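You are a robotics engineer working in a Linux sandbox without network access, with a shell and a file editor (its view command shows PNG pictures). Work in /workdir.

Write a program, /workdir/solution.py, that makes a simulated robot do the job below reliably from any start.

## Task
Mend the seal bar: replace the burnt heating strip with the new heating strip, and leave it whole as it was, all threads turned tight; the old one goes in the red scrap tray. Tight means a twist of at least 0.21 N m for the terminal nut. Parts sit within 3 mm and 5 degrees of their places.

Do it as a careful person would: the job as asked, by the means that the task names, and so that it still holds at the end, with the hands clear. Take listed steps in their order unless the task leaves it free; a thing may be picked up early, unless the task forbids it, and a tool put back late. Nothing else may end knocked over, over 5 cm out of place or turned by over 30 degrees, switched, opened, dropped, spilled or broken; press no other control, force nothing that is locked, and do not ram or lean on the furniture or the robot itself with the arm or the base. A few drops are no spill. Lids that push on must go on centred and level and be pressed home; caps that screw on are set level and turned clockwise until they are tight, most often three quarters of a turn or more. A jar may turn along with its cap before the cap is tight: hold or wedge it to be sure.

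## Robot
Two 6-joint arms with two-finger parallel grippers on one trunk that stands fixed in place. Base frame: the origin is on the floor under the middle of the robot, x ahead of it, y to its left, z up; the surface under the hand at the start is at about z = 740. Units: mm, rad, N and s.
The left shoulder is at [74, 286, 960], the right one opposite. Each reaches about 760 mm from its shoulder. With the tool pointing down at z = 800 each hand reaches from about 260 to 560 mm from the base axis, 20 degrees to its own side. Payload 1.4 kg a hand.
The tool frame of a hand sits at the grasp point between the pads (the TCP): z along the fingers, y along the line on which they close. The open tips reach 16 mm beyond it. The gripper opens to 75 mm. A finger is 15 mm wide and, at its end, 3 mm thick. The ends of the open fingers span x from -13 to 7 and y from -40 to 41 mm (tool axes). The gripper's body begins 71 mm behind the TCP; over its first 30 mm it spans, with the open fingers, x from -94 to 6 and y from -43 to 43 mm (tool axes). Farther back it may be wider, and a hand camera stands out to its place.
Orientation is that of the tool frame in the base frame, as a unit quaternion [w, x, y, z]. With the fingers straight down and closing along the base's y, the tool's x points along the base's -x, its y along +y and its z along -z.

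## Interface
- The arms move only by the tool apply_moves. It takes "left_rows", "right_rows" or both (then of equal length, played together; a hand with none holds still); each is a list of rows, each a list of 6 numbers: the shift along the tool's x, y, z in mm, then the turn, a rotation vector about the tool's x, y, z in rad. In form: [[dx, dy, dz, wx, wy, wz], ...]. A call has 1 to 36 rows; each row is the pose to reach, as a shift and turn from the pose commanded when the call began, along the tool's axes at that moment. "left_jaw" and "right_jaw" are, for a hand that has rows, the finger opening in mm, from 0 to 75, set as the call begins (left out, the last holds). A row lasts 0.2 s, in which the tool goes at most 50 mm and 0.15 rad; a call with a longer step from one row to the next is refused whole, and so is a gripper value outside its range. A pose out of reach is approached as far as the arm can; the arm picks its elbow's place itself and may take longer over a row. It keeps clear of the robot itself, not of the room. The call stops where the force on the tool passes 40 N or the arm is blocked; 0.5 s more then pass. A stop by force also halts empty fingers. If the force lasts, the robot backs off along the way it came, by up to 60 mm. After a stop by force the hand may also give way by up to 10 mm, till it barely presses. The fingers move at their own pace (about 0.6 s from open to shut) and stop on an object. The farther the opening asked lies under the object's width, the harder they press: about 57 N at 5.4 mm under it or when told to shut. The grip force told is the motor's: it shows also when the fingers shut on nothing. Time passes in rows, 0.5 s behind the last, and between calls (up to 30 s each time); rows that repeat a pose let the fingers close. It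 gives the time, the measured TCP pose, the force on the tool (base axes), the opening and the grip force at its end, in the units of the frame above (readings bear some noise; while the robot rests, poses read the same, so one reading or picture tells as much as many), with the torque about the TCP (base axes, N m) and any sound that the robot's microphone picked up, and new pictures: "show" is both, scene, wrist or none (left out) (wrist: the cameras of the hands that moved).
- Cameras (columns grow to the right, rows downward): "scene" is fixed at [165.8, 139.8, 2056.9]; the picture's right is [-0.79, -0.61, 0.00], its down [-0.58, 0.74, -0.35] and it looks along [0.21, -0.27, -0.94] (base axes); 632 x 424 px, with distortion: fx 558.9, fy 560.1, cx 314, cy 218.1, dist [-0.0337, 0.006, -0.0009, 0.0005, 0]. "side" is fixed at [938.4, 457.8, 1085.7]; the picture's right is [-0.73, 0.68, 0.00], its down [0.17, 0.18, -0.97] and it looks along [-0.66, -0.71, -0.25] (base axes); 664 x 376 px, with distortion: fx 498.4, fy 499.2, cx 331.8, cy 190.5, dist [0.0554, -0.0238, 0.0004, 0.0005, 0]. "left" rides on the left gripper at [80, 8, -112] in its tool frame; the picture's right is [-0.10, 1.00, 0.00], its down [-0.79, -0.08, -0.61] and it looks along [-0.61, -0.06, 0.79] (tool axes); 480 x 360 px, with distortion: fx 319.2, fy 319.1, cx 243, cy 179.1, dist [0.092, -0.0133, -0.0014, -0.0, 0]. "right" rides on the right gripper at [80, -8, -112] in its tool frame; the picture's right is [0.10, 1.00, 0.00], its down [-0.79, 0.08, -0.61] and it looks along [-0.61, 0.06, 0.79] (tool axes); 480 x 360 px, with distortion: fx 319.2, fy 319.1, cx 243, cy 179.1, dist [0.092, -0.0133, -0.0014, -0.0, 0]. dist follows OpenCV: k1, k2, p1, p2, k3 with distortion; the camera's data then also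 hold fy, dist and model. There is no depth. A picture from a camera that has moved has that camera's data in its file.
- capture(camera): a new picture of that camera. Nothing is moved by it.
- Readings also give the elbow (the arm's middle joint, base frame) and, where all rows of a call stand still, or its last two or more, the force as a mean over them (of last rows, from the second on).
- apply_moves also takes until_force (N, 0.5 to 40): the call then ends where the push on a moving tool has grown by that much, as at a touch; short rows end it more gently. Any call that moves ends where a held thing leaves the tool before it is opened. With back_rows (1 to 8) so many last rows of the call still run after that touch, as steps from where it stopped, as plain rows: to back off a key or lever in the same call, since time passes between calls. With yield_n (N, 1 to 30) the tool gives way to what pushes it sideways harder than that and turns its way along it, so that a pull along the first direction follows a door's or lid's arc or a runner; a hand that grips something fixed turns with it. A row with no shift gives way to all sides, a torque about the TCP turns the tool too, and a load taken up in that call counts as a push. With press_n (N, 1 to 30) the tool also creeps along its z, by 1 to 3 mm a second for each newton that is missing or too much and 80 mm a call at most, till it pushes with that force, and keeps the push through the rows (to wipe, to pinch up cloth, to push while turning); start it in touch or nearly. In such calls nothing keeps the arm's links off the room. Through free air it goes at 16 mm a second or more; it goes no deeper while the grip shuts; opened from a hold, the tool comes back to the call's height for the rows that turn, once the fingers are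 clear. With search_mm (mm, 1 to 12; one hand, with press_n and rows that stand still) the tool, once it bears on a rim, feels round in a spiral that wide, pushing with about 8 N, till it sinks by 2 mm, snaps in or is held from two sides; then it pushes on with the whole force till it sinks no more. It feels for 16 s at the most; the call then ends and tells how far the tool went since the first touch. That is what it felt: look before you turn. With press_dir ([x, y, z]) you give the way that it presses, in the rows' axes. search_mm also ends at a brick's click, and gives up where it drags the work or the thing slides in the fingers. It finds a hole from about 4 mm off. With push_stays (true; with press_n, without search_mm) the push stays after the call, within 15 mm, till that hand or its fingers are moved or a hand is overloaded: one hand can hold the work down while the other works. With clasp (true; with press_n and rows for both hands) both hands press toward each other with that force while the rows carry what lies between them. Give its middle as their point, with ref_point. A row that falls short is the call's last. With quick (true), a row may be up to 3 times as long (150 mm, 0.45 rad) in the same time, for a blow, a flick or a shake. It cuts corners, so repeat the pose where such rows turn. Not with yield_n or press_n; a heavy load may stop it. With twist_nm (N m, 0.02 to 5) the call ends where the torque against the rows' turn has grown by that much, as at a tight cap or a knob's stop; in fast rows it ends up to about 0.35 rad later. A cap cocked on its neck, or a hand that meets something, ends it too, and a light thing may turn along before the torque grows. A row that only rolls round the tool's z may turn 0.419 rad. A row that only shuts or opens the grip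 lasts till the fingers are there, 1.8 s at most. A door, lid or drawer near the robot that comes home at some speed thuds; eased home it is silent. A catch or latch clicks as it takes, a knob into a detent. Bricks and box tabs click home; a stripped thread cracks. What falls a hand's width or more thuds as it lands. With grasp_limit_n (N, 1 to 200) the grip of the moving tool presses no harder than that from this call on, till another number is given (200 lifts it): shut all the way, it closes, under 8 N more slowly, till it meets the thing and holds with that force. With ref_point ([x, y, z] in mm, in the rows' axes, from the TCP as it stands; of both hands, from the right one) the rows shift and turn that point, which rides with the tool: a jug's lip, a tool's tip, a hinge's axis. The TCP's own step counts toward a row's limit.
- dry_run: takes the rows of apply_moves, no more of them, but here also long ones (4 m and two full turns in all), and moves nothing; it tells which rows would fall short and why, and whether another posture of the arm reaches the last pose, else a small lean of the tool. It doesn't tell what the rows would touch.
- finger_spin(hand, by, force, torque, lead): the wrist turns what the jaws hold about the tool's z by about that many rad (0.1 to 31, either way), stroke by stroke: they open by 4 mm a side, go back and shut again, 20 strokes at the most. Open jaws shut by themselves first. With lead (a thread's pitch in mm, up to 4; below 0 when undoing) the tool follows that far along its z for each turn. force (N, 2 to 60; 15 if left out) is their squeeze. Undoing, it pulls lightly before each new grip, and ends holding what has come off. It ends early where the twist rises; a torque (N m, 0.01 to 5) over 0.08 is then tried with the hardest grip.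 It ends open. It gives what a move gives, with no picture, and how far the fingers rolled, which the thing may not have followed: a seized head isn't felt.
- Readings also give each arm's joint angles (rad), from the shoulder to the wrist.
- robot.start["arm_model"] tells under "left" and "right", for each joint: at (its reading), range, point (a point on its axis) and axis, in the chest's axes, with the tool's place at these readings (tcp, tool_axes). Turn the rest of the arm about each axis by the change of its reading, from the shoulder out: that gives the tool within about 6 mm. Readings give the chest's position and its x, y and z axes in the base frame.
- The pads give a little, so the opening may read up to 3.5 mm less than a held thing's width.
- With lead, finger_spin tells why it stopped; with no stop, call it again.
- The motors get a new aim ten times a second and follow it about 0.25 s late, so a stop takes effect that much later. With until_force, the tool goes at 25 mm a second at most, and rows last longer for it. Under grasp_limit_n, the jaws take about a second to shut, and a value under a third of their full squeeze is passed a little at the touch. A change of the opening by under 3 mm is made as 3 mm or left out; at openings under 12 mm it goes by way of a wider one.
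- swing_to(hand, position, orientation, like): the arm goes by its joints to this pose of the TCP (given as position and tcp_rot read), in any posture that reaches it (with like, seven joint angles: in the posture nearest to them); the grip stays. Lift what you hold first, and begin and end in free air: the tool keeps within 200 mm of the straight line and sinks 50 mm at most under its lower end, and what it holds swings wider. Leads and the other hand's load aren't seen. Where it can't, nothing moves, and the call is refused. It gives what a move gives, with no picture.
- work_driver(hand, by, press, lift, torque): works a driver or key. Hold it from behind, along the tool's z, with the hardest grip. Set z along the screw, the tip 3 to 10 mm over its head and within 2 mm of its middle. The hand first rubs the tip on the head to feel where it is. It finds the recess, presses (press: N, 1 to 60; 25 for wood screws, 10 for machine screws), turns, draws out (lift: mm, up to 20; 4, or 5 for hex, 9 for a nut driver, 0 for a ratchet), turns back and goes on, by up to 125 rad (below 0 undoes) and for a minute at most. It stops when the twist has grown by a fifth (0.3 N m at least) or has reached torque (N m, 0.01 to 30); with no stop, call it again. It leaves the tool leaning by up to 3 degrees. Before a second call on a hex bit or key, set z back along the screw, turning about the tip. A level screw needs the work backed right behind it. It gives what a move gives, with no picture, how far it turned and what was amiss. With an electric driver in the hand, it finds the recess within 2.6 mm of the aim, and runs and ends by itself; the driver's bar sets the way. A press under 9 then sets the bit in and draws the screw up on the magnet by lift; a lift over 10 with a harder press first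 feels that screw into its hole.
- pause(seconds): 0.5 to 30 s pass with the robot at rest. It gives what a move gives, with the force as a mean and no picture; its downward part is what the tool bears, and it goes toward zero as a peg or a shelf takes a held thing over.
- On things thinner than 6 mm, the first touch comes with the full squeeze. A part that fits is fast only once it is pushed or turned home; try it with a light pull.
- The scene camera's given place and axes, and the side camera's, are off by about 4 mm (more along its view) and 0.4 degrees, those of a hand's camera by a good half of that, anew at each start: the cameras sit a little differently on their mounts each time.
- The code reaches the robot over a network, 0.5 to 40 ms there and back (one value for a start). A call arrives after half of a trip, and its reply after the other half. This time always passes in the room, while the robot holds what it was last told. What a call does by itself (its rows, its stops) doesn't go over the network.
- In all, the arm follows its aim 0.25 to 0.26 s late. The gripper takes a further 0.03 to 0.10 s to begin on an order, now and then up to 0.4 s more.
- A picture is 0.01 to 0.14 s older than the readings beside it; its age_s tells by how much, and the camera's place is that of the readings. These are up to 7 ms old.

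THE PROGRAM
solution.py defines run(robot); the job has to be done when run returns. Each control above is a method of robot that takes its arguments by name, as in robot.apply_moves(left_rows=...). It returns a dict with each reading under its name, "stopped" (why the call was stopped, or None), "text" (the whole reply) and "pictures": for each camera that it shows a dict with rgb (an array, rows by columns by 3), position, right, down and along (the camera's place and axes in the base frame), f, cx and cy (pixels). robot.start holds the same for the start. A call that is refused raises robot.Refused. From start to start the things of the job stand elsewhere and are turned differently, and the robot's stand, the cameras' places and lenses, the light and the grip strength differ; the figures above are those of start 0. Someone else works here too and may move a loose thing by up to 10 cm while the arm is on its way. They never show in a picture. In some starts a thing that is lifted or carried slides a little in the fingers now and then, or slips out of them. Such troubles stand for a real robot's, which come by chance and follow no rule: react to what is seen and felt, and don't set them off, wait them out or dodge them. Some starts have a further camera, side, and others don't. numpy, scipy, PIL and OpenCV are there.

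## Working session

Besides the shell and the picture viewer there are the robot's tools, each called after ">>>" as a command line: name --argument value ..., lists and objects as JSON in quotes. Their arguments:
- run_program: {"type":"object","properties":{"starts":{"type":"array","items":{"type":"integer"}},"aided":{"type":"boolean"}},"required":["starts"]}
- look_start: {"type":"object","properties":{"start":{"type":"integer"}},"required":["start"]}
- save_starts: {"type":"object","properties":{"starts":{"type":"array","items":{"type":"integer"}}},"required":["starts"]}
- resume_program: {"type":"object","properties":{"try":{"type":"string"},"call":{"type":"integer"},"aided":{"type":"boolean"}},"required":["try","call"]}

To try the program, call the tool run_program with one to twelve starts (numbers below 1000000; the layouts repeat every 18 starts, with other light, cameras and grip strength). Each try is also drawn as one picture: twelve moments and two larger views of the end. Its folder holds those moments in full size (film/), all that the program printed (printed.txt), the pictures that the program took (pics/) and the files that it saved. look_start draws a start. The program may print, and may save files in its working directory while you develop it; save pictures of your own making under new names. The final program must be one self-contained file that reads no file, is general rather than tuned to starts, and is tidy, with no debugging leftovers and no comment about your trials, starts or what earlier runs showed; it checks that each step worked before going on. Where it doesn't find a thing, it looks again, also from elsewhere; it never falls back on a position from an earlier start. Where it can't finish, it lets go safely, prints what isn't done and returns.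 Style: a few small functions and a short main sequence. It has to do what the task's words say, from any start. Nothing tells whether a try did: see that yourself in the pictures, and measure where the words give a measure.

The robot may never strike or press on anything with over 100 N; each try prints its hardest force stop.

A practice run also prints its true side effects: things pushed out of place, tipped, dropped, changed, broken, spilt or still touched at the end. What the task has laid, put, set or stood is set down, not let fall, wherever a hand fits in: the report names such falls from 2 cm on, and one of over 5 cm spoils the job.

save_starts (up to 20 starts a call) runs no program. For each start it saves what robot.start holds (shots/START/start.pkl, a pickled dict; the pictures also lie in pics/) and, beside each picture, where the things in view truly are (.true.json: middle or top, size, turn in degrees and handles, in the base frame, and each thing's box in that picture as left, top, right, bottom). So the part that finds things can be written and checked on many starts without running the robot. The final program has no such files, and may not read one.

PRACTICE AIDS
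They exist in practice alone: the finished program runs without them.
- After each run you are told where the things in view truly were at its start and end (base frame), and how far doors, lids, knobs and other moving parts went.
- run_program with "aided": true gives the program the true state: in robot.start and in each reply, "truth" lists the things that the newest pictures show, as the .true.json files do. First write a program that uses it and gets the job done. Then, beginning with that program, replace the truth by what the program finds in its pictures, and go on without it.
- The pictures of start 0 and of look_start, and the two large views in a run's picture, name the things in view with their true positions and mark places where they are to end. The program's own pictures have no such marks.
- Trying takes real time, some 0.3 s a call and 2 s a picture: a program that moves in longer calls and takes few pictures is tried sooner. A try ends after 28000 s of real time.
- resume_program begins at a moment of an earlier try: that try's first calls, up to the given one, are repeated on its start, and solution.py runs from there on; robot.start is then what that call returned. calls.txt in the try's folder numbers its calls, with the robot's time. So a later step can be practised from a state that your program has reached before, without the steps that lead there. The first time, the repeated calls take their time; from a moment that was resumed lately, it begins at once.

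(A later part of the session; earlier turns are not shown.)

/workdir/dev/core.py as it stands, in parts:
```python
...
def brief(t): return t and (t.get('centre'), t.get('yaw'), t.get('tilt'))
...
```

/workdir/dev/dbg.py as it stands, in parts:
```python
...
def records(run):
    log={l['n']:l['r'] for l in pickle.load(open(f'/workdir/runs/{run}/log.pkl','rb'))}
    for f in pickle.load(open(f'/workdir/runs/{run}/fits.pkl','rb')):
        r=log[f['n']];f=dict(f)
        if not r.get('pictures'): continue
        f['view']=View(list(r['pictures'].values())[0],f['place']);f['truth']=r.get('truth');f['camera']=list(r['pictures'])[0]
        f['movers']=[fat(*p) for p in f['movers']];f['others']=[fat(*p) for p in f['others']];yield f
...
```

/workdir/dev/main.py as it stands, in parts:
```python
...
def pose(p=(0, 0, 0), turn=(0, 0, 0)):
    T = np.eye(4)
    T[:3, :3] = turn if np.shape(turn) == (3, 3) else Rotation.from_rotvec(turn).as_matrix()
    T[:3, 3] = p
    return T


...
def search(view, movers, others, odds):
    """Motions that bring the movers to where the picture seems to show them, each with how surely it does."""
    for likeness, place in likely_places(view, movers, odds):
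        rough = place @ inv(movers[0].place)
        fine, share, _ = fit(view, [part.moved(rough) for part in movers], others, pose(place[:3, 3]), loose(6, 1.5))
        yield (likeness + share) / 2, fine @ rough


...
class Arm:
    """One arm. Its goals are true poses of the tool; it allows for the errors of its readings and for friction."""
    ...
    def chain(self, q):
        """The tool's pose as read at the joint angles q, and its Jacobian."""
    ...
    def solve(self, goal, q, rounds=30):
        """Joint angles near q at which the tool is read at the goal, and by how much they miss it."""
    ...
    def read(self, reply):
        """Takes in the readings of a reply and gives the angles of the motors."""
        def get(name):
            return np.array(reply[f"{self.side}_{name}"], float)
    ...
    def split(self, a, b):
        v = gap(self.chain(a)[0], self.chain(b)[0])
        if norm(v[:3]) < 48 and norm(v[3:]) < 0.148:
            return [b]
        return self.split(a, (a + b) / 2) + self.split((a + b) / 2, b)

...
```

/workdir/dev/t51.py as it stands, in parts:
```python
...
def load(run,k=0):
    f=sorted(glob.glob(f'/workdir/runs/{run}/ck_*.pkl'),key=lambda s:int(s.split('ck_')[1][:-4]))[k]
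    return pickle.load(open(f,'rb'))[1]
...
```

```bash
cd /workdir; python3 - <<'E'
import glob,re,os
for d in sorted(glob.glob('runs/03[0-9]_*')+glob.glob('runs/04*')):
    f=d+'/dbg.txt'
    if not os.path.exists(f): continue
    out=[];lifts=0;lean=''
    for l in open(f):
        if l.startswith('STEP'): k=' '.join(l.split()[2:]).split(' n=')[0]
        if l.startswith('  plan'): lifts+=1;lean=l.split()[4]
        m=re.search(r'load ([0-9./]+)\(([^|]*)\|([^)]*)\)',l)
        if m:
            v=list(map(float,m[2].split()));w=list(map(float,m[3].split()))
            if abs(v[2])>1.5 or abs(v[0])>3 or abs(w[1])>2: out.append('   %s lean %s n=%s %s %s %s'%(k,lean,l.split()[1],m[1],v,w))
    if out: print(d[5:],lifts);print('\n'.join(out[:5]))
E
```

```text
037_start62 12
   put a nut back lean 0 n=388 0.48/0.66 [-1.8, 0.2, 2.8] [0.0, 2.7, -0.0]
037_start65 6
   take off a clamp lean 0 n=168 0.58/0.82 [-1.7, 0.1, 4.2] [0.0, -0.4, 0.0]
037_start66 14
   lay it aside lean 12 n=130 0.55/0.84 [-0.8, -0.2, 3.7] [0.0, 1.6, 0.0]
   take off a clamp lean 12 n=165 0.49/0.68 [-0.5, -0.0, 2.4] [0.1, 1.4, -0.1]
   take off a clamp lean 12 n=168 0.55/0.80 [-1.8, -0.1, 5.0] [0.1, -1.5, -0.1]
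   put a clamp back lean 12 n=299 0.60/0.86 [-2.8, -0.2, 3.9] [-0.0, -0.9, 0.1]
   put a nut back lean 12 n=464 0.56/0.90 [-3.8, -0.2, 3.2] [-0.0, 2.3, 0.0]
037_start67 13
   take off a clamp lean 0 n=161 0.57/0.73 [-1.6, 0.2, 3.4] [0.1, -1.4, -0.0]
037_start68 14
   put a nut back lean 0 n=436 0.48/0.66 [-2.3, 0.3, 4.3] [0.0, -3.0, -0.0]
037_start70 13
   put a nut back lean 30 n=310 0.53/0.69 [-1.3, 0.1, 2.7] [-0.1, -0.1, 0.1]
   put a nut back lean 0 n=419 0.47/0.67 [-1.7, 0.2, 2.6] [0.0, 2.4, 0.0]
037_start72 12
   put a clamp back lean 0 n=284 0.50/0.69 [-1.5, 0.2, 3.1] [-0.0, -0.6, 0.0]
037_start77 12
   take off a clamp lean 0 n=165 0.50/0.67 [-2.9, -0.1, 3.4] [-0.0, -2.1, -0.1]
   put a nut back lean 0 n=324 0.47/0.66 [-2.1, 0.3, 3.6] [0.1, -3.3, -0.0]
   put a nut back lean 0 n=395 0.51/0.67 [-1.7, -0.2, 3.0] [0.0, 3.0, 0.0]
037_start78 14
   put a nut back lean 0 n=481 0.39/0.60 [2.0, 0.1, -3.0] [-0.0, 5.8, 0.1]
   put a nut back lean 0 n=541 0.51/0.69 [-2.5, 0.1, 3.5] [-0.0, -2.6, -0.0]
037_start82 14
   lay it aside lean 0 n=130 0.55/0.73 [-2.5, -0.3, 2.5] [-0.0, -4.1, 0.0]
   take off a clamp lean 0 n=149 0.59/0.84 [-1.4, 0.0, 4.9] [0.1, -1.6, -0.2]
   scrap the burnt strip lean 0 n=250 0.58/0.74 [-0.0, -0.1, 5.9] [0.0, -0.1, -0.0]
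   put a clamp back lean 0 n=319 0.39/0.69 [-1.2, 0.0, 4.6] [0.0, -1.8, 0.1]
   put a nut back lean 0 n=380 0.55/0.77 [-2.3, 0.2, 2.7] [0.1, -3.8, -0.0]
038_start10 10
   take off a clamp lean 0 n=167 0.59/0.76 [-4.2, 0.0, 8.5] [0.0, 1.2, -0.2]
038_start3 18
   put the cover back lean 0 n=435 0.41/0.59 [-2.4, 0.2, 5.7] [0.1, -0.0, 0.1]
038_start6 17
   take off a clamp lean 0 n=289 0.59/0.78 [-1.5, 0.0, 1.3] [0.0, -4.2, 0.1]
   fit the new strip lean 0 n=459 0.20/0.75 [-14.5, 0.3, -0.5] [0.1, 0.0, -0.3]
041_start0 5
   lay it aside lean 30 n=84 0.64/0.80 [-1.5, 0.3, 3.0] [0.0, 10.1, -0.0]
   lay it aside lean 22 n=104 0.57/0.86 [-2.2, 0.2, 2.5] [-0.1, 2.0, 0.0]
041_start2 5
   lay it aside lean 30 n=89 0.40/0.60 [2.6, -0.3, -5.3] [-0.0, 3.1, 0.0]
   lay it aside lean 12 n=258 0.64/0.81 [-0.8, -0.2, 1.7] [0.0, 2.4, -0.0]
041_start3 2
   lay it aside lean 30 n=96 0.24/0.40 [-1.4, -0.1, -4.7] [0.0, 4.0, -0.0]
042_start0 16
   put the cover back lean 0 n=452 0.63/0.79 [-1.5, 0.0, 5.5] [-0.1, 0.1, 0.0]
042_start1 19
   take off a clamp lean 45 n=148 0.48/0.73 [-3.7, 0.1, -2.1] [0.1, -8.6, -0.1]
   take off a clamp lean 45 n=151 0.54/0.79 [2.4, 0.0, 2.2] [0.0, 9.0, -0.0]
   take off a clamp lean 22 n=217 0.49/0.76 [0.5, 0.1, 3.2] [0.1, 2.4, -0.0]
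   put a clamp back lean 45 n=461 0.52/0.70 [-3.7, 0.1, -4.6] [-0.1, -8.9, 0.2]
042_start10 22
   lay it aside lean 0 n=130 0.56/0.71 [-2.3, -0.1, 1.1] [-0.0, 2.5, 0.0]
   take off a clamp lean 0 n=146 0.49/0.65 [-1.7, 0.1, 2.6] [0.0, -1.9, 0.1]
   put a nut back lean 0 n=483 0.49/0.68 [-2.5, 0.3, 3.7] [-0.0, -3.4, -0.0]
   put a nut back lean 0 n=579 0.53/0.74 [-1.7, -0.1, 2.2] [-0.0, 2.4, 0.0]
   put a nut back lean 0 n=581 0.55/0.71 [-1.0, -0.1, 1.3] [-0.0, 3.3, 0.0]
042_start12 16
   take off a clamp lean 0 n=227 0.60/0.78 [-0.5, 0.1, 2.1] [-0.0, 1.7, 0.2]
042_start13 23
   put the cover back lean 38 n=367 0.51/0.67 [-0.5, -0.1, -1.6] [0.1, -1.1, 0.2]
042_start2 21
   take off a clamp lean 0 n=170 0.27/0.47 [1.0, 0.1, 7.1] [-0.1, 2.6, 0.1]
   put a nut back lean 30 n=471 0.55/0.70 [-0.5, -0.1, 2.7] [0.1, 1.3, -0.1]
042_start3 16
   put the cover back lean 0 n=334 0.37/0.57 [3.5, 0.0, -7.0] [-0.1, -0.2, -0.3]
   put the cover back lean 0 n=383 0.35/0.51 [2.2, 0.2, -7.2] [-0.0, -0.1, 0.0]
   put the cover back lean 0 n=436 0.37/0.53 [3.3, 0.0, -7.9] [-0.1, -0.1, -0.1]
042_start5 23
   put a nut back lean 0 n=540 0.38/0.61 [-2.2, 0.2, 2.8] [-0.1, 2.4, -0.0]
   put a nut back lean 0 n=682 0.61/0.76 [-1.6, -0.1, 3.1] [0.1, -3.4, 0.0]
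043_start112 42
   put a clamp back lean 38 n=409 0.57/0.87 [-0.4, 0.2, 1.1] [0.0, -2.2, 0.1]
043_start117 38
   take off a clamp lean 12 n=173 0.53/0.75 [0.2, 0.2, 1.3] [0.0, -3.5, 0.0]
   put a nut back lean 22 n=637 0.32/0.62 [-4.5, -0.0, 6.1] [0.0, 2.1, -0.0]
   put a nut back lean 22 n=747 0.55/0.72 [0.6, 0.3, 0.9] [0.0, -3.4, 0.0]
   put a nut back lean 30 n=856 0.51/0.74 [1.6, 0.2, -2.6] [0.0, 3.1, -0.0]
043_start123 36
   put a nut back lean 0 n=684 0.44/0.62 [-2.4, 0.3, 4.3] [0.1, -2.4, -0.0]
043_start132 20
   take off a nut lean 22 n=260 0.51/0.76 [-2.2, 0.3, 2.6] [0.1, 2.1, -0.0]
   take off a clamp lean 45 n=353 0.56/0.76 [-2.3, 0.0, -3.2] [0.0, -10.3, 0.0]
   take off a clamp lean 45 n=356 0.46/0.76 [3.4, 0.1, 4.0] [0.0, 9.0, 0.1]
   take off a clamp lean 0 n=382 0.49/0.66 [-1.2, 0.1, 3.9] [0.1, -1.0, 0.0]
```

```bash
cd /workdir; python3 - <<'E'
import cv2,pickle,numpy as np
ims=[]
for run,n in (('043_start108',60),('043_start123',68),('043_start132',102)):
    log={l['n']:l for l in pickle.load(open(f'runs/{run}/log.pkl','rb'))}
    im=log[n]['r']['pictures']['right']['rgb'][70:250,150:350,::-1];ims.append(cv2.resize(im,None,fx=2.2,fy=2.2,interpolation=cv2.INTER_CUBIC))
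    r=log[n+1]['r'];print([l for l in r['text'].split('\n') if not l.startswith(('left','chest','right_j','right_e','right_tcp','truth'))][:12])
cv2.imwrite('view/m2.jpg',np.hstack(ims))
E
```

```text
['t: 240.6', 'right_position: [590.0, -291.5, 838.7]', 'right_ft_force: [-1.6, 0.5, 0.8]', 'right_moment: [-0.02, -0.01, 0.0]', 'right_opening: 0.0', 'right_grasp_force: 44.0', "right joints allow a turn about the tool's z of: [2.094, -2.094]", 'stopped in row 7 (right hand): the held thing left the tool; the commanded pose is now the measured one']
['t: 249.4', 'right_position: [562.5, -162.7, 844.8]', 'right_ft_force: [0.3, -0.4, 0.2]', 'right_moment: [-0.02, -0.03, -0.03]', 'right_opening: 0.0', 'right_grasp_force: 41.4', "right joints allow a turn about the tool's z of: [1.745, -2.269]", 'stopped in row 5 (right hand): the held thing left the tool; the commanded pose is now the measured one']
['t: 272.4', 'right_position: [617.3, -29.0, 845.2]', 'right_ft_force: [-0.2, -0.6, -0.5]', 'right_moment: [0.01, -0.02, 0.03]', 'right_opening: 0.0', 'right_grasp_force: 38.9', "right joints allow a turn about the tool's z of: [2.094, -2.094]", 'stopped in row 1 (right hand): the held thing left the tool; the commanded pose is now the measured one']
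```

View /workdir/view/m2.jpg

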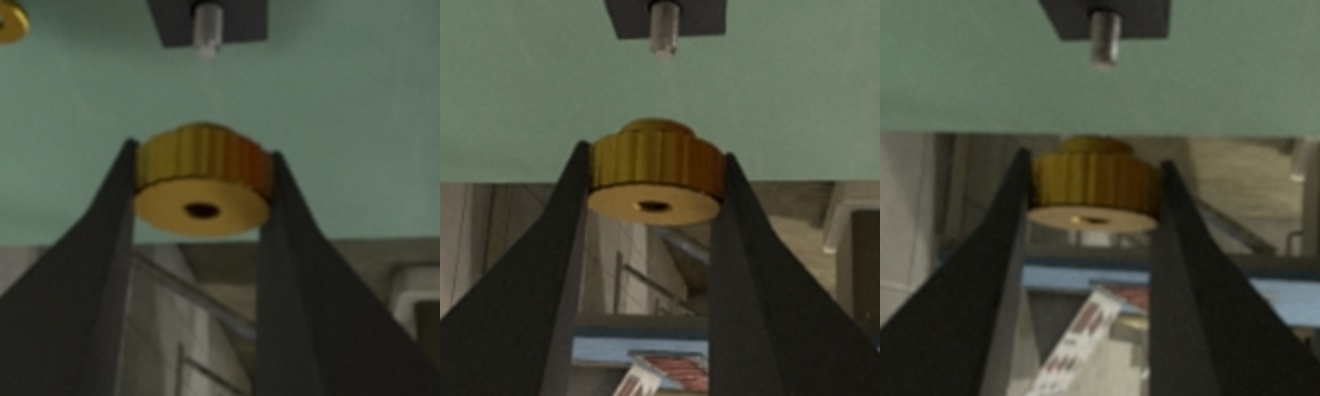

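```bash
cd /workdir; cat > dev/brief.sh <<'E'
#!/bin/bash
# brief.sh RUN from_call to_call [width]
awk -v a=$2 -v b=$3 '{for(i=2;i<=2;i++) if($i~/^[0-9]+$/ && $1!="STEP") n=$i} n>=a&&n<=b' /workdir/runs/$1/dbg.txt | grep -v -E '^  (!!|truth)' | sed -E -e 's/ \| jig [0-9./]+ arm\(([^|]*)\|[^)]*\)/ J(\1)/; s/ \| seal bar [^|]*//; s/; the commanded pose is now the measured one//; s/\(the readings are from after the stop\)//' -e "s/\('[a-z -]+', /(/g; s/\.0([],)])/\1/g; s/, /,/g; s/ +/ /g" | cut -c1-${4:-200}
E
chmod +x dev/brief.sh; dev/brief.sh 043_start112 700 745 150 | head -40; echo; dev/brief.sh 043_start112 476 496 150 | head -20
```

```text
 move 702 r (0.7 0.2 3.0|-0.1 -0.3 0.1) F [-2.3 -0.9 1.9] M 0.00 jaw 26.4
 held 703 | load 0.78(-0.7 0.2 0.1|-0.0 0.2 -0)
 at [2.4 1. 5.5] 
 look 706 J(0.3 -1.1 -0.6)| terminal 0.84 0.6 0.2 -0.7 0.0°
STEP 12 tighten it n=706 t=0
 look 708 J(-1.4 0.5 -0.5)| terminal 0.87 0.1 0.7 -0.7 0.0°
 look 710 J(-0.4 0.0 -0.3)| terminal 0.87 0.6 -0.0 -0.1 -0.0°
 look 712 J(-1.0 1.0 -0.3)| terminal 0.82 -0.2 -0.8 -1.1 0.0°
 look 714 J(0.7 0.1 1.3)| terminal 0.82 -0.2 -0.2 0.8 0.0°
 move 715 r (0.3 0.5 0.6|-0.1 0.0 0.1) F [-1.3 -1.3 1.6] M -0.05 jaw 44.5
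 face right lean 22 19
 MISHAP 716 stopped in row 11 (right hand): the held thing left the tool move<stroke<unscrew
 move 716 r (10.7 10.0 6.2|4.2 -1.5 -74.3) F [-3. -1.7 0.1] M -0.01 jaw 0.0
 move 717 r F [0.8 0.4 0.4] M 0.01 jaw 45.4
 look 720 J(0.2 0.1 0.3)| terminal 0.86 -0.3 0.6 0.6 0.0°
 look 722 J(-0.3 0.0 -0.4)| terminal 0.88 0.2 -0.0 -0.5 0.0°
 look 724 J(-0.5 -0.0 -0.6)| terminal 0.84 -0.1 -0.5 -0.7 0.0°
 look 726 J(-0.3 0.4 -0.4)| terminal 0.85 0.2 -0.2 0.5 0.0°
 move 727 r (-0.3 -0.2 4.1|-0.0 0.3 -0.1) F [2.1 1.8 0. ] M 0.00 jaw 45.4
 face right lean 22 19
 MISHAP 728 stopped in row 10 (right hand): the held thing left the tool move<stroke<unscrew
 move 728 r (10.0 10.4 11.6|4.2 -2.2 -73) F [-1.3 -0.1 -0.7] M 0.01 jaw 0.0
 move 729 r F [-0.7 0.6 -0.7] M 0.00 jaw 45.4
 fingers 0.93 (0.0 0.0 -0.1|0.0 -0.0 -0)
 look 732 J(-1.0 -8.5 -1.7)
 look 734 J(7.1 -3.7 -2)| terminal 0.86 -0.3 0.9 -0.3 -0.0°
 look 736 J(0.2 -1.2 0.1)| terminal 0.83 0.7 0.2 0.0 -0.0°
 look 738 J(0.7 0.1 0)| terminal 0.85 0.4 -1.2 0.6 0.0°
 look 740 J(0.4 -0.4 -0.1)| terminal 0.82 -0.0 -0.1 0.2 0.0°
 move 741 r (-1.2 -1.8 -1.7|-0.4 0.5 -0.1) F [ 0.6 -0.7 1.7] M 0.00 jaw 45.4
 face right lean 30 19
 move 742 r (0.8 1.1 -0.2|0.3 0.0 0.1) F [-6.7 -2.3 -1. ] M -0.05 jaw 26.9
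 look 744 J(-1.9 1.5 -0.8)| terminal 0.85 -0.7 0.5 0.4 -0.0°
 plan 0.4s right lean 30 grip [ 7.6 -0. 17.7] to [481.9 -32.7 780. ] -135

 look 476 
 pin 476 | end clamp 0.87 -0.0 0.0 0.0 0.0° [ 309.6 -464.3 740. ] yaw -154 z-axis [ 0 0 100] {U87 L39 R42 D71 E32} [([478,-29,787],-110,0),([299,-451,
 MISHAP 476 neither arm can move the end clamp plan<refit<persist
 plan 0.1s right lean 0 grip [ 0.8 0. 18.7] to [ 259.5 -256.6 780. ] 45
 plan 1.1s right lean 0 grip [ 3.2 -0. 18.7] to [ 300. -490. 740.] 68
 look 479 J(-2.2 -0.7 -0.3)| end clamp 0.70 -1.5 2.2 0.0 -0.2°
 look 481 | end clamp 0.88 0.9 -0.5 0.0 -0.1°
 move 482 r (-2.5 0.7 -1.0|0.1 0.5 -0.2) F [-1.9 -0.1 2.6] M 0.00 jaw 42.1
 move 483 r F [0.6 1.5 4.2] M 0.01 jaw 25.3
 move 484 r (1.5 -1.2 -0.5|-0.1 -0.2 -0.1) F [-0.3 1.1 -1.8] M 0.01 jaw 25.3
 look 485 J(-0.2 0.6 -0.1)| load 0.87(-0.0 0.2 0.2|0.0 0.2 0)
 look 488 | load 0.83(0.8 0.1 0.3|-0.0 0.0 0)
 move 490 r (-0.8 0.9 5.4|0.0 0.2 -0) F [-3. 0.9 7.4] M 0.00 jaw 25.3
 look 493 | end clamp 0.74 -1.1 0.2 0.0 -0.2°
 plan 0.3s right lean 0 grip [ 0.8 0. 18.7] to [ 258.9 -256.7 780. ] 45
 MISHAP 494 the right arm cannot reach its goal track<move<goto
 move 495 r F [ 0.5 -0.3 -0.8] M -0.03 jaw 45.3
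 plan 0.3s right lean 0 grip [ 0.8 0. 18.7] to [ 258.9 -256.7 780. ] 45
 plan 0.3s right lean 0 grip [ 0.8 0. 18.7] to [ 258.9 -256.7 780. ] 45
 fingers 0.47 (-0.0 -0.0 0.1|0.0 0.0 -0)
```

```bash
cd /workdir; cat > dev/t60.py <<'E'
import sys,pickle,glob,os
sys.path.insert(0,'/workdir/dev')
from main import *
np.set_printoptions(suppress=True,precision=2,linewidth=200)
for run in sys.argv[1:]:
    log=pickle.load(open(f'runs/{run}/log.pkl','rb'))
    R=type('X',(),dict(start=log[0]['r']))
    side='right'
    A=Arm(R,side,0);C=A.chain(A.aim)[0];t=0
    for l in log[1:]:
        rows=l.get('kw',{}).get(side+'_rows');t0,t=t,l['r'].get('t',t)
        if not rows: continue
        aims=[A.aim]
        for row in rows: aims.append(A.solve(C@pose(row[:3],row[3:]),aims[-1])[0])
        r=l['r'];m=A.read(r);short=r['stopped'] or 'out of reach' in r['text']
        A.aim=m if short else aims[-1];C=A.chain(A.aim)[0]
        if r['stopped'] and ('left the tool' in r['stopped'] or len(sys.argv)==2):
            aims=np.array(aims);k=int(r['stopped'].split()[3]);s=np.arange(max(0,k-5),min(k+2,len(aims)-1),.02)
            P=np.array([np.interp(s,np.arange(len(aims)),a) for a in aims.T]);i=np.abs(P-m[:,None]).argmin(1)
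            print(run[9:],l['n'],'row',k,'/',len(rows),'phase',s[i]-k,'rate/row',(aims[k-1]-aims[k-2]),'miss',(m-P[range(6),i]))
E
python3 dev/t60.py 042_start0 043_start112 043_start108 043_start117 043_start123
```

```text
0 50 row 9 / 19 phase [-0.8  -0.88 -0.84  1.   -0.48 -0.32] rate/row [-0.01 -0.01  0.03 -0.04 -0.07 -0.13] miss [-0.    0.   -0.   -0.01  0.   -0.  ]
0 64 row 12 / 19 phase [-1.02 -4.28 -3.72 -2.   -0.82 -0.84] rate/row [-0.02  0.04 -0.02  0.02 -0.09 -0.12] miss [ 0.    0.   -0.   -0.01 -0.    0.  ]
0 81 row 12 / 19 phase [-1.02 -4.62 -0.84 -2.   -0.82 -0.86] rate/row [-0.02  0.04 -0.02  0.02 -0.09 -0.12] miss [-0.    0.    0.   -0.03 -0.    0.  ]
0 93 row 8 / 19 phase [-0.66 -0.92 -0.8  -0.5  -0.78 -0.58] rate/row [-0.02 -0.02  0.05 -0.07 -0.08 -0.13] miss [-0.  0. -0.  0. -0.  0.]
112 612 row 6 / 13 phase [-5.   -0.84 -1.42 -0.68  1.98 -5.  ] rate/row [-0.   -0.04 -0.01  0.05 -0.   -0.  ] miss [ 0.  0.  0. -0. -0.  0.]
112 716 row 11 / 19 phase [-1.6   0.32 -2.6  -1.   -1.84 -1.74] rate/row [-0.01 -0.    0.   -0.01 -0.05 -0.13] miss [ 0.    0.    0.   -0.06  0.   -0.  ]
112 728 row 10 / 19 phase [-1.4   0.66 -1.66 -0.   -0.94 -0.6 ] rate/row [-0.01 -0.01  0.01 -0.02 -0.05 -0.13] miss [-0.   -0.   -0.   -0.05 -0.   -0.  ]
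112 823 row 5 / 6 phase [-5.   -1.88  0.98 -0.4   0.98 -4.  ] rate/row [ 0.   -0.02 -0.01  0.03  0.    0.  ] miss [-0.    0.   -0.   -0.    0.01 -0.  ]
108 61 row 7 / 7 phase [-0.72 -5.   -0.02 -2.62 -1.28 -1.22] rate/row [-0.06  0.    0.   -0.    0.01  0.01] miss [ 0.   -0.01  0.   -0.    0.   -0.  ]
108 256 row 8 / 13 phase [ 1.98 -0.36 -0.9  -0.26  1.98  1.98] rate/row [-0.   -0.04 -0.01  0.05 -0.   -0.  ] miss [-0. -0.  0.  0. -0. -0.]
117 253 row 10 / 15 phase [-0.84 -1.2  -1.08 -1.2  -4.02 -0.6 ] rate/row [-0.07  0.03 -0.04  0.01  0.    0.07] miss [ 0.  0. -0.  0.  0. -0.]
123 69 row 5 / 7 phase [-0.96 -1.14 -0.92 -1.8  -0.74 -0.76] rate/row [-0.02 -0.04  0.07 -0.02  0.07  0.09] miss [-0. -0.  0.  0.  0.  0.]
```

```bash
cd /workdir; dev/brief.sh 043_start131 150 236 260 | grep -v -E "^ (move|look)" | sed -E 's/\[\(\[[^)]*\),/[/' | head -24; echo; dev/brief.sh 043_start120 130 280 260 | grep -v -E "^ (move|look)" | head -40
```

```text
 plan 2.0s right lean 0 grip [ 0.8 0. 18.7] to [ 420. -130. 740.] 22
STEP 4 take off a clamp n=166 t=0
 plan 1.1s left lean 0 grip [ 0.8 0. 18.7] to [420. 350. 740.] 0
 DROP end clamp at [347.6 268.3 826.9] -> [([432,-123,747],22,0)]
 MISHAP 180 dropped take<transfer
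 plan 1.7s left lean 0 grip [ 0.8 0. 18.7] to [420. 350. 740.] 0
 MISHAP 183 the end clamp is not seen at its place pin<look<approach
 changes 186 end clamp 0.89 [357. 275.] 78 | 0.82 [363. 305.] -101 | 0.60 [321. 479.] 78 | 0.50 [345. 329.] -51
 fingers 0.78 (-0.0 0.0 0.0|-0.0 -0.0 0)
 pin 191 | end clamp 0.63 5.0 -6.4 0.6 -0.4° pitch 45.1 [348.7 247.5 796. ] yaw 81 z-axis [ 25 75 -61] astray {U27 L33 R30 D30 E25} {U31 L35 R35 D36 E43} [([432,-123,747],22,0)]
 MISHAP 193 the end clamp is not seen at its place pin<examine<track_down<retrieve<transfer
 pin 193 | end clamp 0.46 [347.6 248. 795.6] yaw 84 z-axis [ 25 75 -61] astray {U25 L27 R28 D28 E25} {T47 D32 U29 L34 R34 E33} [([432,-123,747],22,0)]
 pin 195 | end clamp 0.36 0.8 -0.2 0.0 -3.0° pitch 57.3 [342.3 271.4 753. ] yaw -125 z-axis [ 80 -59 0] {U30 L30 R30 D32 E37} {U30 E34 L33 R45 D30} [([432,-123,747],22,0)]
 pin 197 | end clamp 0.63 0.6 -0.7 0.1 -3.4° pitch 50.7 [350.7 262.5 794.8] yaw 123 z-axis [-73 -68 10] astray {U27 L29 R27 D31 E31} {E69 U55 L39 R30 D53} [([432,-123,747],22,0)]
 tumble left lean 48 -> -30 to [263.6 313.8 742.3] yaw 50 z-axis [-12 0 99]
 MISHAP 203 the fingers missed the end clamp take<tumble<retrieve<transfer<lay
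 changes 207 end clamp 0.89 [351. 278.] 56 | 0.82 [369. 302.] -130 | 0.60 [345. 320.] -37 | 0.58 [327. 479.] 78
 pin 210 | end clamp 0.51 0.2 -0.1 0.0 -0.5° [365.7 256.5 779. ] yaw 178 z-axis [ -3 -100 0] {U36 L42 R51 D33 E35} {U40 R52 L50 D36 E32} [([432,-123,747],22,0)]
 pin 212 | end clamp 0.67 -0.9 -0.3 0.7 0.7° pitch 55.9 [346.6 262.8 795.2] yaw 81 z-axis [-85 -50 14] astray {U43 L33 R32 D40 E42} {R63 U56 L54 D49 E67} [([432,-123,747],22,0)]
 tumble left lean 48 -> -30 to [262. 315.3 741.3] yaw 32 z-axis [ -7 0 100]
 pin 230 | end clamp 0.62 0.1 -0.3 0.0 -0.7° [274.3 319.1 740. ] yaw -154 z-axis [ 0 0 100] {U62 L33 R32 D60 E34} [([432,-123,747],22,0)]
 pin 232 | end clamp 0.71 0.0 0.9 0.0 1.1° [273.1 320.6 740. ] yaw -155 z-axis [ 0 0 100] {U67 L37 R35 D55 E26} [([432,-123,747],22,0)]
 MISHAP 232 neither arm can move the end clamp plan<transfer<lay<park<persist
 MISHAP 233 neither arm can move the end clamp plan<transfer<lay<park<persist

STEP 3 take off a clamp n=135 t=0
 plan 0.6s right lean 0 grip [ 0.8 0. 18.7] to [ 450. -310. 740.] -0
 DROP end clamp at [ 510.7 -187.7 827.7] -> [([506,115,787],-89,0),([511,-184,801],79,51)]
 MISHAP 149 dropped take<transfer
 plan 0.7s right lean 0 grip [ 0.8 0. 18.7] to [ 450. -310. 740.] -0
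 MISHAP 152 the end clamp is not seen at its place pin<look<approach
 changes 155 end clamp 0.91 [ 531. -196.] 99 | 0.69 [ 525. -166.] -80 | 0.51 [ 555. -178.] -166 | 0.47 [ 549. -220.] 128
 fingers 0.85 (0.0 -0.0 -0.1|0.0 -0.0 -0)
 pin 160 | end clamp 0.40 0.3 0.8 0.0 2.6° pitch 57.3 [ 518.2 -182.8 757. ] yaw -146 z-axis [-91 -42 0] {U28 L28 R29 D26 E37} {U33 E40 L36 R32 D37} [([506,115,787],-89,0),([511,-184,801],79,51)]
 pin 162 | end clamp 0.60 -1.2 0.0 0.3 0.8° pitch 14.9 [ 513.8 -186.8 803.3] yaw -163 z-axis [24 10 97] astray {U37 L34 R33 D41 E28} {E48 D51 U61 L47 R44} [([506,115,787],-89,0),([511,-184,801],79,51)]
 tumble right lean 1 -> 1 to [ 394.1 -311.8 743.6] yaw 157 z-axis [25 -8 97]
 MISHAP 167 the right arm cannot reach its goal track<move<goto
 tumble right lean 1 -> 1 to [ 391.7 -312.3 748.1] yaw 153 z-axis [49 -5 87]
 MISHAP 175 the fingers missed the end clamp take<tumble<retrieve<transfer<lay
 changes 179 end clamp 0.91 [ 531. -196.] 99 | 0.71 [ 525. -166.] -80 | 0.51 [ 555. -178.] -166 | 0.47 [ 549. -220.] 128
 pin 182 | end clamp 0.59 -0.0 0.3 0.0 1.5° pitch 57.3 [ 516.9 -185.6 757. ] yaw -105 z-axis [-97 -22 0] {U27 L24 R28 D31 E58} {U47 E56 L32 R30 D34} [([507,116,787],-89,0),([510,-184,802],91,46)]
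 MISHAP 184 the end clamp is not seen at its place pin<examine<track_down<retrieve<transfer
 pin 184 | end clamp 0.28 [ 517.3 -173.7 793. ] yaw 178 z-axis [-91 -41 0] {U24 L23 R26 D26 E27} {E31 U32 L34 R32 D31} [([507,116,787],-89,0),([510,-184,802],91,46)]
 pin 186 | end clamp 0.39 0.1 -0.2 0.0 -0.6° [ 510.9 -159.3 780. ] yaw -91 z-axis [ 0 0 -100] {U30 L27 R33 D40 E30} {U35 D43 L29 R33 E33} [([507,116,787],-89,0),([510,-184,802],91,46)]
 MISHAP 188 the end clamp is not seen at its place pin<examine<track_down<retrieve<transfer
 pin 188 | end clamp 0.42 [ 509.3 -168.5 780.2] yaw 77 z-axis [-30 -14 -94] astray {U29 L30 R29 D37 E30} {D46 U42 L36 R33 E34} [([507,116,787],-89,0),([510,-184,802],91,46)]
 changes 191 end clamp 0.91 [ 531. -196.] 99 | 0.71 [ 525. -166.] -80 | 0.61 [342. 137.] 49 | 0.61 [384. 179.] 49
 pin 195 | end clamp 0.52 0.1 -0.6 0.0 -2.6° pitch 57.3 [ 517.8 -184.8 757. ] yaw -122 z-axis [-97 -25 0] {U32 L32 R29 D29 E52} {U37 E52 L41 R32 D35} [([507,116,787],-89,0),([510,-184,802],91,46)]
 MISHAP 197 the end clamp is not seen at its place pin<examine<track_down<retrieve<transfer
 pin 197 | end clamp 0.33 [ 521.5 -170.1 779. ] yaw 128 z-axis [-56 -83 0] {U34 L28 R30 D34 E40} {E41 U44 L34 R32 D47} [([507,116,787],-89,0),([510,-184,802],91,46)]
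 pin 199 | end clamp 0.45 -1.4 0.7 0.3 1.4° pitch -17.3 [ 506.7 -161.5 782.2] yaw -11 z-axis [-32 -7 -95] astray {U27 L26 R31 D28 E27} {U27 R30 L29 D40 E27} [([507,116,787],-89,0),([510,-184,802],91,46)]
 pin 201 | end clamp 0.70 -0.1 0.4 -0.1 -0.3° pitch 54.4 [ 515.8 -148.5 759.3] yaw -8 z-axis [-40 -91 9] astray {U30 L32 R34 D30 E39} {D47 E70 U44 L35 R40} [([507,116,787],-89,0),([510,-184,802],91,46)]
 tumble right lean 48 -> -14 to [ 385.3 -305.7 746.5] yaw -41 z-axis [-36 12 92]
 MISHAP 205 the end clamp is not seen at its place pin<look<approach
 changes 209 end clamp 0.90 [ 528. -184.] -73 | 0.68 [ 534. -214.] 99 | 0.52 [ 510. -160.] -51 | 0.50 [ 558. -196.] -173
 pin 212 | end clamp 0.51 -0.0 0.1 0.0 0.8° pitch 57.3 [ 518.6 -185. 757. ] yaw -100 z-axis [-98 -22 0] {U29 L27 R32 D29 E49} {U36 E51 L34 R38 D33} [([507,116,787],-89,0),([510,-184,802],95,46)]
 MISHAP 214 the end clamp is not seen at its place pin<examine<track_down<retrieve<transfer
 pin 214 | end clamp 0.29 [ 513.3 -173.1 763.4] yaw -112 z-axis [15 -3 99] astray {U32 L28 R31 D37 E35} {E45 D44 U45 L37 R33} [([507,116,787],-89,0),([510,-184,802],95,46)]
 pin 216 | end clamp 0.55 1.6 0.6 -0.8 -0.1° pitch -4.1 [ 541.7 -178.3 784.9] yaw 142 z-axis [ 7 21 97] astray {U43 L36 R39 D33 E39} {U55 L37 R27 D50 E30} [([507,116,787],-89,0),([510,-184,802],95,46)]
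 pin 218 | end clamp 0.51 0.3 0.2 0.0 -0.6° [ 543.4 -139.5 753. ] yaw -44 z-axis [-70 -72 0] {U53 L55 R48 D52 E50} {U57 L55 R56 D55 E56} [([507,116,787],-89,0),([510,-184,802],95,46)]
 tumble right lean 32 -> -14 to [ 392.9 -303.5 748.9] yaw -90 z-axis [-68 0 73]
 MISHAP 222 the end clamp is not seen at its place pin<look<approach
 changes 226 end clamp 0.89 [ 528. -184.] -73 | 0.68 [ 543. -211.] 128 | 0.53 [ 513. -211.] 42 | 0.50 [ 510. -160.] -51
 pin 229 | end clamp 0.51 -0.0 0.2 0.0 0.9° pitch 57.3 [ 519.1 -184.9 757. ] yaw -108 z-axis [-98 -21 0] {U31 L32 R27 D28 E51} {U36 E51 L33 R41 D34} [([507,116,787],-89,0),([510,-184,802],95,46)]
 MISHAP 231 the end clamp is not seen at its place pin<examine<track_down<retrieve<transfer
```

```bash
cd /workdir; cat > dev/crop.py <<'E'
"crop.py out size run:n ... : raw hand pictures round the fingertips"
import cv2,pickle,sys,numpy as np
ims=[];logs={};h=int(sys.argv[2])
for a in sys.argv[3:]:
    run,n=a.split(':')
    if run not in logs: logs[run]={l['n']:l for l in pickle.load(open(f'/workdir/runs/{run}/log.pkl','rb'))}
    im=list(logs[run][int(n)]['r']['pictures'].values())[0]['rgb'][max(0,125-h):max(0,125-h)+2*h,245-h:245+h,::-1]
    im=cv2.resize((255*(im/255)**.7).astype(np.uint8),(330,330),interpolation=cv2.INTER_CUBIC);cv2.putText(im,a[9:],(3,14),0,.5,(0,255,255));ims.append(im)
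while len(ims)%4 and len(ims)>4: ims.append(ims[0]*0)
cv2.imwrite(sys.argv[1],np.vstack([np.hstack(ims[i:i+4]) for i in range(0,len(ims),4)]))
E
python3 dev/crop.py view/m3.jpg 80 043_start120:{152,160,162,201} 043_start131:{183,191,197,212}; dev/brief.sh 043_start117 612 760 260 | grep -v -E "^ (move|look| at)" | grep -v "^ at" | head -30
```

```text
 pin 613 | terminal 0.56 2.6 -3.4 -0.0 -2.4° pitch -32.9 [513.3 12.6 744. ] yaw 33 z-axis [48 31 82] {U48 T58 E50 D49} {T58 U47 E61 D51} [([518,8,748],-166,180),([322,-368,748],143,0)]
 tumble left lean 32 -> 48 to [567.6 -67.6 742.3] yaw -45 z-axis [ 23 -23 94]
 MISHAP 618 the terminal nut is not seen at its place pin<look<approach
 changes 622 terminal nut 0.86 [522. 8.] 11 | 0.38 [ 486. -112.] -15
 fingers 0.88 (-0.0 -0.0 0.1|0.0 0.0 -0)
 pin 627 | terminal 0.51 -0.1 0.0 0.0 -0.2° pitch -32.9 [520.7 11.1 744. ] yaw 132 z-axis [-38 43 82] {U47 T50 E49 D43} [([518,8,748],-166,180),([322,-368,748],143,0)]
 pin 629 | terminal 0.48 0.7 -0.1 0.0 0.5° [521.6 7.8 756. ] yaw 12 z-axis [ 0 0 -100] {U42 T46 E41 D48} {T44 D53 U49 E45} [([518,8,748],-166,180),([322,-368,748],143,0)]
 tumble left lean 17 -> 48 to [538. -5.1 760.9] yaw -4 z-axis [ 20 -48 -86]
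 pin 647 | terminal 0.43 0.3 -0.7 0.0 -0.3° [543.4 -8.5 756. ] yaw 177 z-axis [ 0 0 -100] {U41 T30 E40 D43} []
 MISHAP 650 the terminal nut is not seen at its place pin<examine<let_go<put<tumble
 pin 650 | terminal 0.41 [542.8 -7.4 756. ] yaw 117 z-axis [ 0 0 -100] {U38 T30 E40 D41} []
 changes 654 terminal nut 0.89 [543. -4.] 11 | 0.39 [ 486. -112.] -15 | 0.35 [465. 41.] 11
 pin 657 | terminal 0.41 0.3 -0.6 0.0 -1.3° [542.9 -8.1 756. ] yaw 69 z-axis [ 0 0 -100] {U41 T40 E30 D43} []
 MISHAP 660 the terminal nut is not seen at its place pin<examine<track_down<retrieve<refit
 pin 660 | terminal 0.40 [543.5 -8.1 756. ] yaw -31 z-axis [ 0 0 -100] {U36 T29 E40 D43} []
 changes 664 terminal nut 0.88 [543. -4.] 11 | 0.39 [ 486. -112.] -15
 pin 668 | terminal 0.45 0.4 -0.3 -0.0 -1.5° [544.4 -8.7 756. ] yaw 11 z-axis [ 0 0 -100] {U39 T30 E38 D42} []
 MISHAP 671 the terminal nut is not seen at its place pin<examine<track_down<retrieve<refit
 pin 671 | terminal 0.41 [542.4 -8.5 754. ] yaw -61 z-axis [-32 95 0] {U37 T31 E40 D37} []
 changes 674 terminal nut 0.89 [543. -4.] 11 | 0.39 [ 486. -112.] -15
 pin 677 | terminal 0.41 0.1 -0.6 0.0 0.9° [542.5 -7.8 756. ] yaw -169 z-axis [ 0 0 -100] {U37 T30 E39 D41} []
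 MISHAP 680 the terminal nut is not seen at its place pin<examine<track_down<retrieve<refit
 pin 680 | terminal 0.43 [541.7 -7.6 756. ] yaw 10 z-axis [ 0 0 -100] {U39 T32 E39 D43} []
 tumble right lean 32 -> -14 to [ 272.2 -525.3 761.2] yaw 44 z-axis [-28 67 -68]
 fingers 0.90 (0.0 0.0 0.0|-0.0 0.0 -0)
 pin 703 | terminal 0.74 1.4 -4.2 0.0 0.2° [ 277.2 -515.1 756. ] yaw 3 z-axis [ 0 0 -100] {U54 T38 E38 D70} [([275,-494,748],70,180),([322,-368,748],143,0)]
 pin 705 | terminal 0.75 0.7 -2.0 -0.0 -0.0° [ 275.8 -513.4 756. ] yaw -178 z-axis [ 0 0 -100] {U48 T53 E44 D76} [([275,-494,748],70,180),([322,-368,748],143,0)]
 tumble right lean -30 -> 48 to [ 296.7 -452. 757.1] yaw -158 z-axis [ 37 -90 -21]
 pin 723 | terminal 0.73 1.3 -1.6 0.0 1.7° pitch -57.3 [ 318.1 -473. 754. ] yaw -58 z-axis [-43 90 0] {U57 T59 E73 D44} [([305,-443,754],-157,90),([322,-368,748],143,0)]
 pin 725 | terminal 0.59 0.6 -0.1 0.0 0.9° pitch -57.3 [ 316.5 -470.3 754. ] yaw -57 z-axis [-43 90 0] {U38 T44 E59 D31} [([305,-443,754],-157,90),([322,-368,748],143,0)]
```

View /workdir/view/m3.jpg

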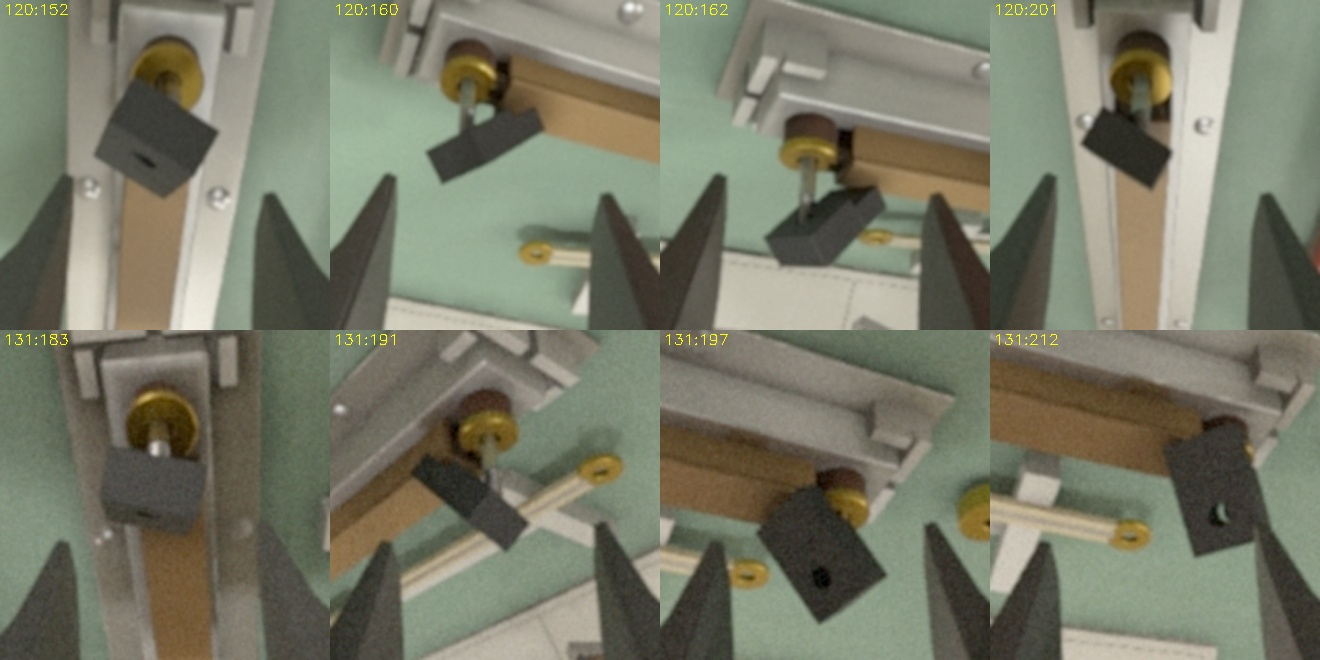

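```bash
cd /workdir; dev/brief.sh 043_start117 726 830 200 | awk '/^ at/{c++; if(c>3)next} !/^ at/{c=0} {print}' | grep -v -E "^ (move)" | head -44; echo; dev/brief.sh 043_start108 62 126 200 | grep -v -E "^ (move|look)" | head -14
```

```text
 look 727 | terminal 0.73 -0.4 0.0 0.0 -0.7° pitch -57.3
 look 729 | terminal 0.72 -1.0 0.3 0.0 -1.1° pitch -57.3
 MISHAP 730 stopped in row 4 (right hand): the force on the tool passed its limit at 44 N move<goto<approach
 tumble right lean 48 -> -30 to [ 299.6 -459. 741.5] yaw 112 z-axis [-8 19 98]
 look 734 | terminal 0.77 1.9 1.4 0.0 0.4° pitch -57.3
 look 736 | terminal 0.71 -0.9 0.3 0.0 -0.3° pitch -57.3
 MISHAP 737 stopped in row 4 (right hand): the force on the tool passed its limit at 47 N move<goto<approach
 tumble right lean 17 -> -30 to [ 302.2 -465.3 746. ] yaw 112 z-axis [-26 63 73]
 look 741 | terminal 0.62 -0.2 -0.6 0.0 1.6° pitch -57.3
 look 743 | terminal 0.58 0.8 -0.3 0.0 0.5° pitch -57.3
 look 747 | load 0.55/0.72(0.6 0.3 0.9|0.0 -3.4 0)
 look 750 | load 0.69(0.9 0.2 0.2|0.0 0.1 0)
 look 757 | jig 0.31/0.29/0.29 unclear
 pin 757 | terminal 0.73 1.7 -0.2 0.0 0.5° [ 307.5 -473.6 756. ] yaw 153 z-axis [ 0 0 -100] {U52 T41 E35 D73} []
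 look 759 
 pin 759 | terminal 0.72 -0.1 -0.8 0.0 0.1° [ 304.7 -474.9 756. ] yaw -147 z-axis [ 0 0 -100] {U55 T59 E51 D71} []
 tumble right lean -30 -> 48 to [ 296.7 -452. 757. ] yaw -177 z-axis [ 37 -90 -21]
 look 761 J(0.8 6.5 -0.7)| terminal 0.85 1.0 13.7 0.0 0.1°
 look 763 J(0.8 0.9 0.4) | terminal 0.83 0.4 0.1 0.0 -0.4°
 look 767 J(0.1 0.5 -0.2)| load 0.69(0.3 0.1 0.2|0.0 0.0 0)
 look 770 | load 0.69(0.4 0.1 0.4|0.0 0.0 0)
 look 777 
 pin 777 | terminal 0.77 0.2 -0.3 0.0 -0.5° [ 299.4 -445.7 740. ] yaw -159 z-axis [ 0 0 100] {U76 T51 E46 D56} [([293,-431,748],-18,0),([322,-368,748],143,0)]
 look 779 J(-1.2 4.2 -0.5)
 pin 779 | terminal 0.73 0.3 -0.1 0.0 -0.6° [ 299.4 -435.2 740. ] yaw -80 z-axis [ 0 0 100] {U71 T52 E43 D57} [([293,-431,748],-18,0),([322,-368,748],143,0)]
 plan 0.2s right lean 12 grip [-3. 0. 20.9] to [484.2 -95.6 794. ] 45
 plan 0.2s right lean 12 grip [-3. 0. 20.9] to [484.2 -95.6 794. ] 45
 look 781 | terminal 0.74 -0.2 -1.8 0.0 -0.1°
 look 783 | terminal 0.63 -0.3 -2.0 0.0 -0.3°
 look 787 | load 0.80(-1.0 0.2 0.1|-0.0 0.3 0)
 look 789 J(1.8 -2.0 -0.7)| load 0.83(-1.0 0.1 -0.2|-0.0 0.1 0) at [161.6 -5.1 90.9]
 look 791 J(1.0 -1.9 -0.2)| load 0.85(-1.0 0.1 -0.2|-0.0 0.1 0) at [162.9 -4.7 78.1]
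 at [3. 3. 3.3] 
 at [ 2.4 -0.7 10.4] 
 at [ 2.5 0.1 10.2] 
 MISHAP 820 the terminal nut does not go on sink<descend<thread<transfer<refit<persist
 look 824 | load 0.81(-1.1 0.1 0.1|-0.1 0.2 0)
 look 829 | terminal 0.66 -1.0 0.1 0.0 0.3°
 plan 0.4s right lean 22 grip [-4.4 0. 20.6] to [483.9 -95.2 794. ] 45
 plan 0.4s right lean 30 grip [-5.6 0. 20.2] to [483.9 -95.2 794. ] 45

 changes 64 terminal nut 0.75 [ 627. -304.] 11 | 0.49 [576. -94.] -15
 pin 67 | terminal 0.54 2.4 -1.3 0.0 0.3° [ 633.8 -306.4 756. ] yaw 93 z-axis [ 0 0 -100] {U43 T31 E43 D51} []
 pin 70 | terminal 0.61 3.6 0.2 0.0 0.1° [ 636.4 -301.7 756. ] yaw 14 z-axis [ 0 0 -100] {U46 T35 E41 D54} []
 tumble right lean 32 -> 48 to [ 328. -458. 759.2] yaw -14 z-axis [ 19 -19 -96]
 pin 89 | terminal 0.60 0.5 -1.1 0.0 -0.1° [ 333.9 -465. 756. ] yaw -134 z-axis [ 0 0 -100] {U47 T37 E45 D59} []
 pin 92 | terminal 0.67 0.9 -0.5 0.0 -0.8° [ 334.7 -462.7 756. ] yaw 164 z-axis [ 0 0 -100] {U44 T33 E34 D64} []
 tumble right lean -30 -> 48 to [ 323.9 -453.9 757.1] yaw -135 z-axis [ 69 -69 -21]
 pin 110 | terminal 0.56 1.2 0.8 0.0 3.9° pitch -57.3 [ 350. -459.5 754. ] yaw -38 z-axis [-73 68 0] {U42 T49 E58 D33} [([334,-449,754],-132,90),([327,-318,802],-135,0)]
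 pin 112 | terminal 0.62 0.8 0.5 0.0 2.6° pitch -57.3 [ 350.2 -459.6 754. ] yaw -38 z-axis [-73 68 0] {U50 T51 E59 D37} [([334,-449,754],-132,90),([327,-318,802],-135,0)]
 tumble right lean 48 -> -14 to [ 331.4 -461.4 743.2] yaw 135 z-axis [-33 33 89]
 MISHAP 125 stopped in row 4 (right hand): the arm was blocked move<put<tumble<retrieve<transfer
```

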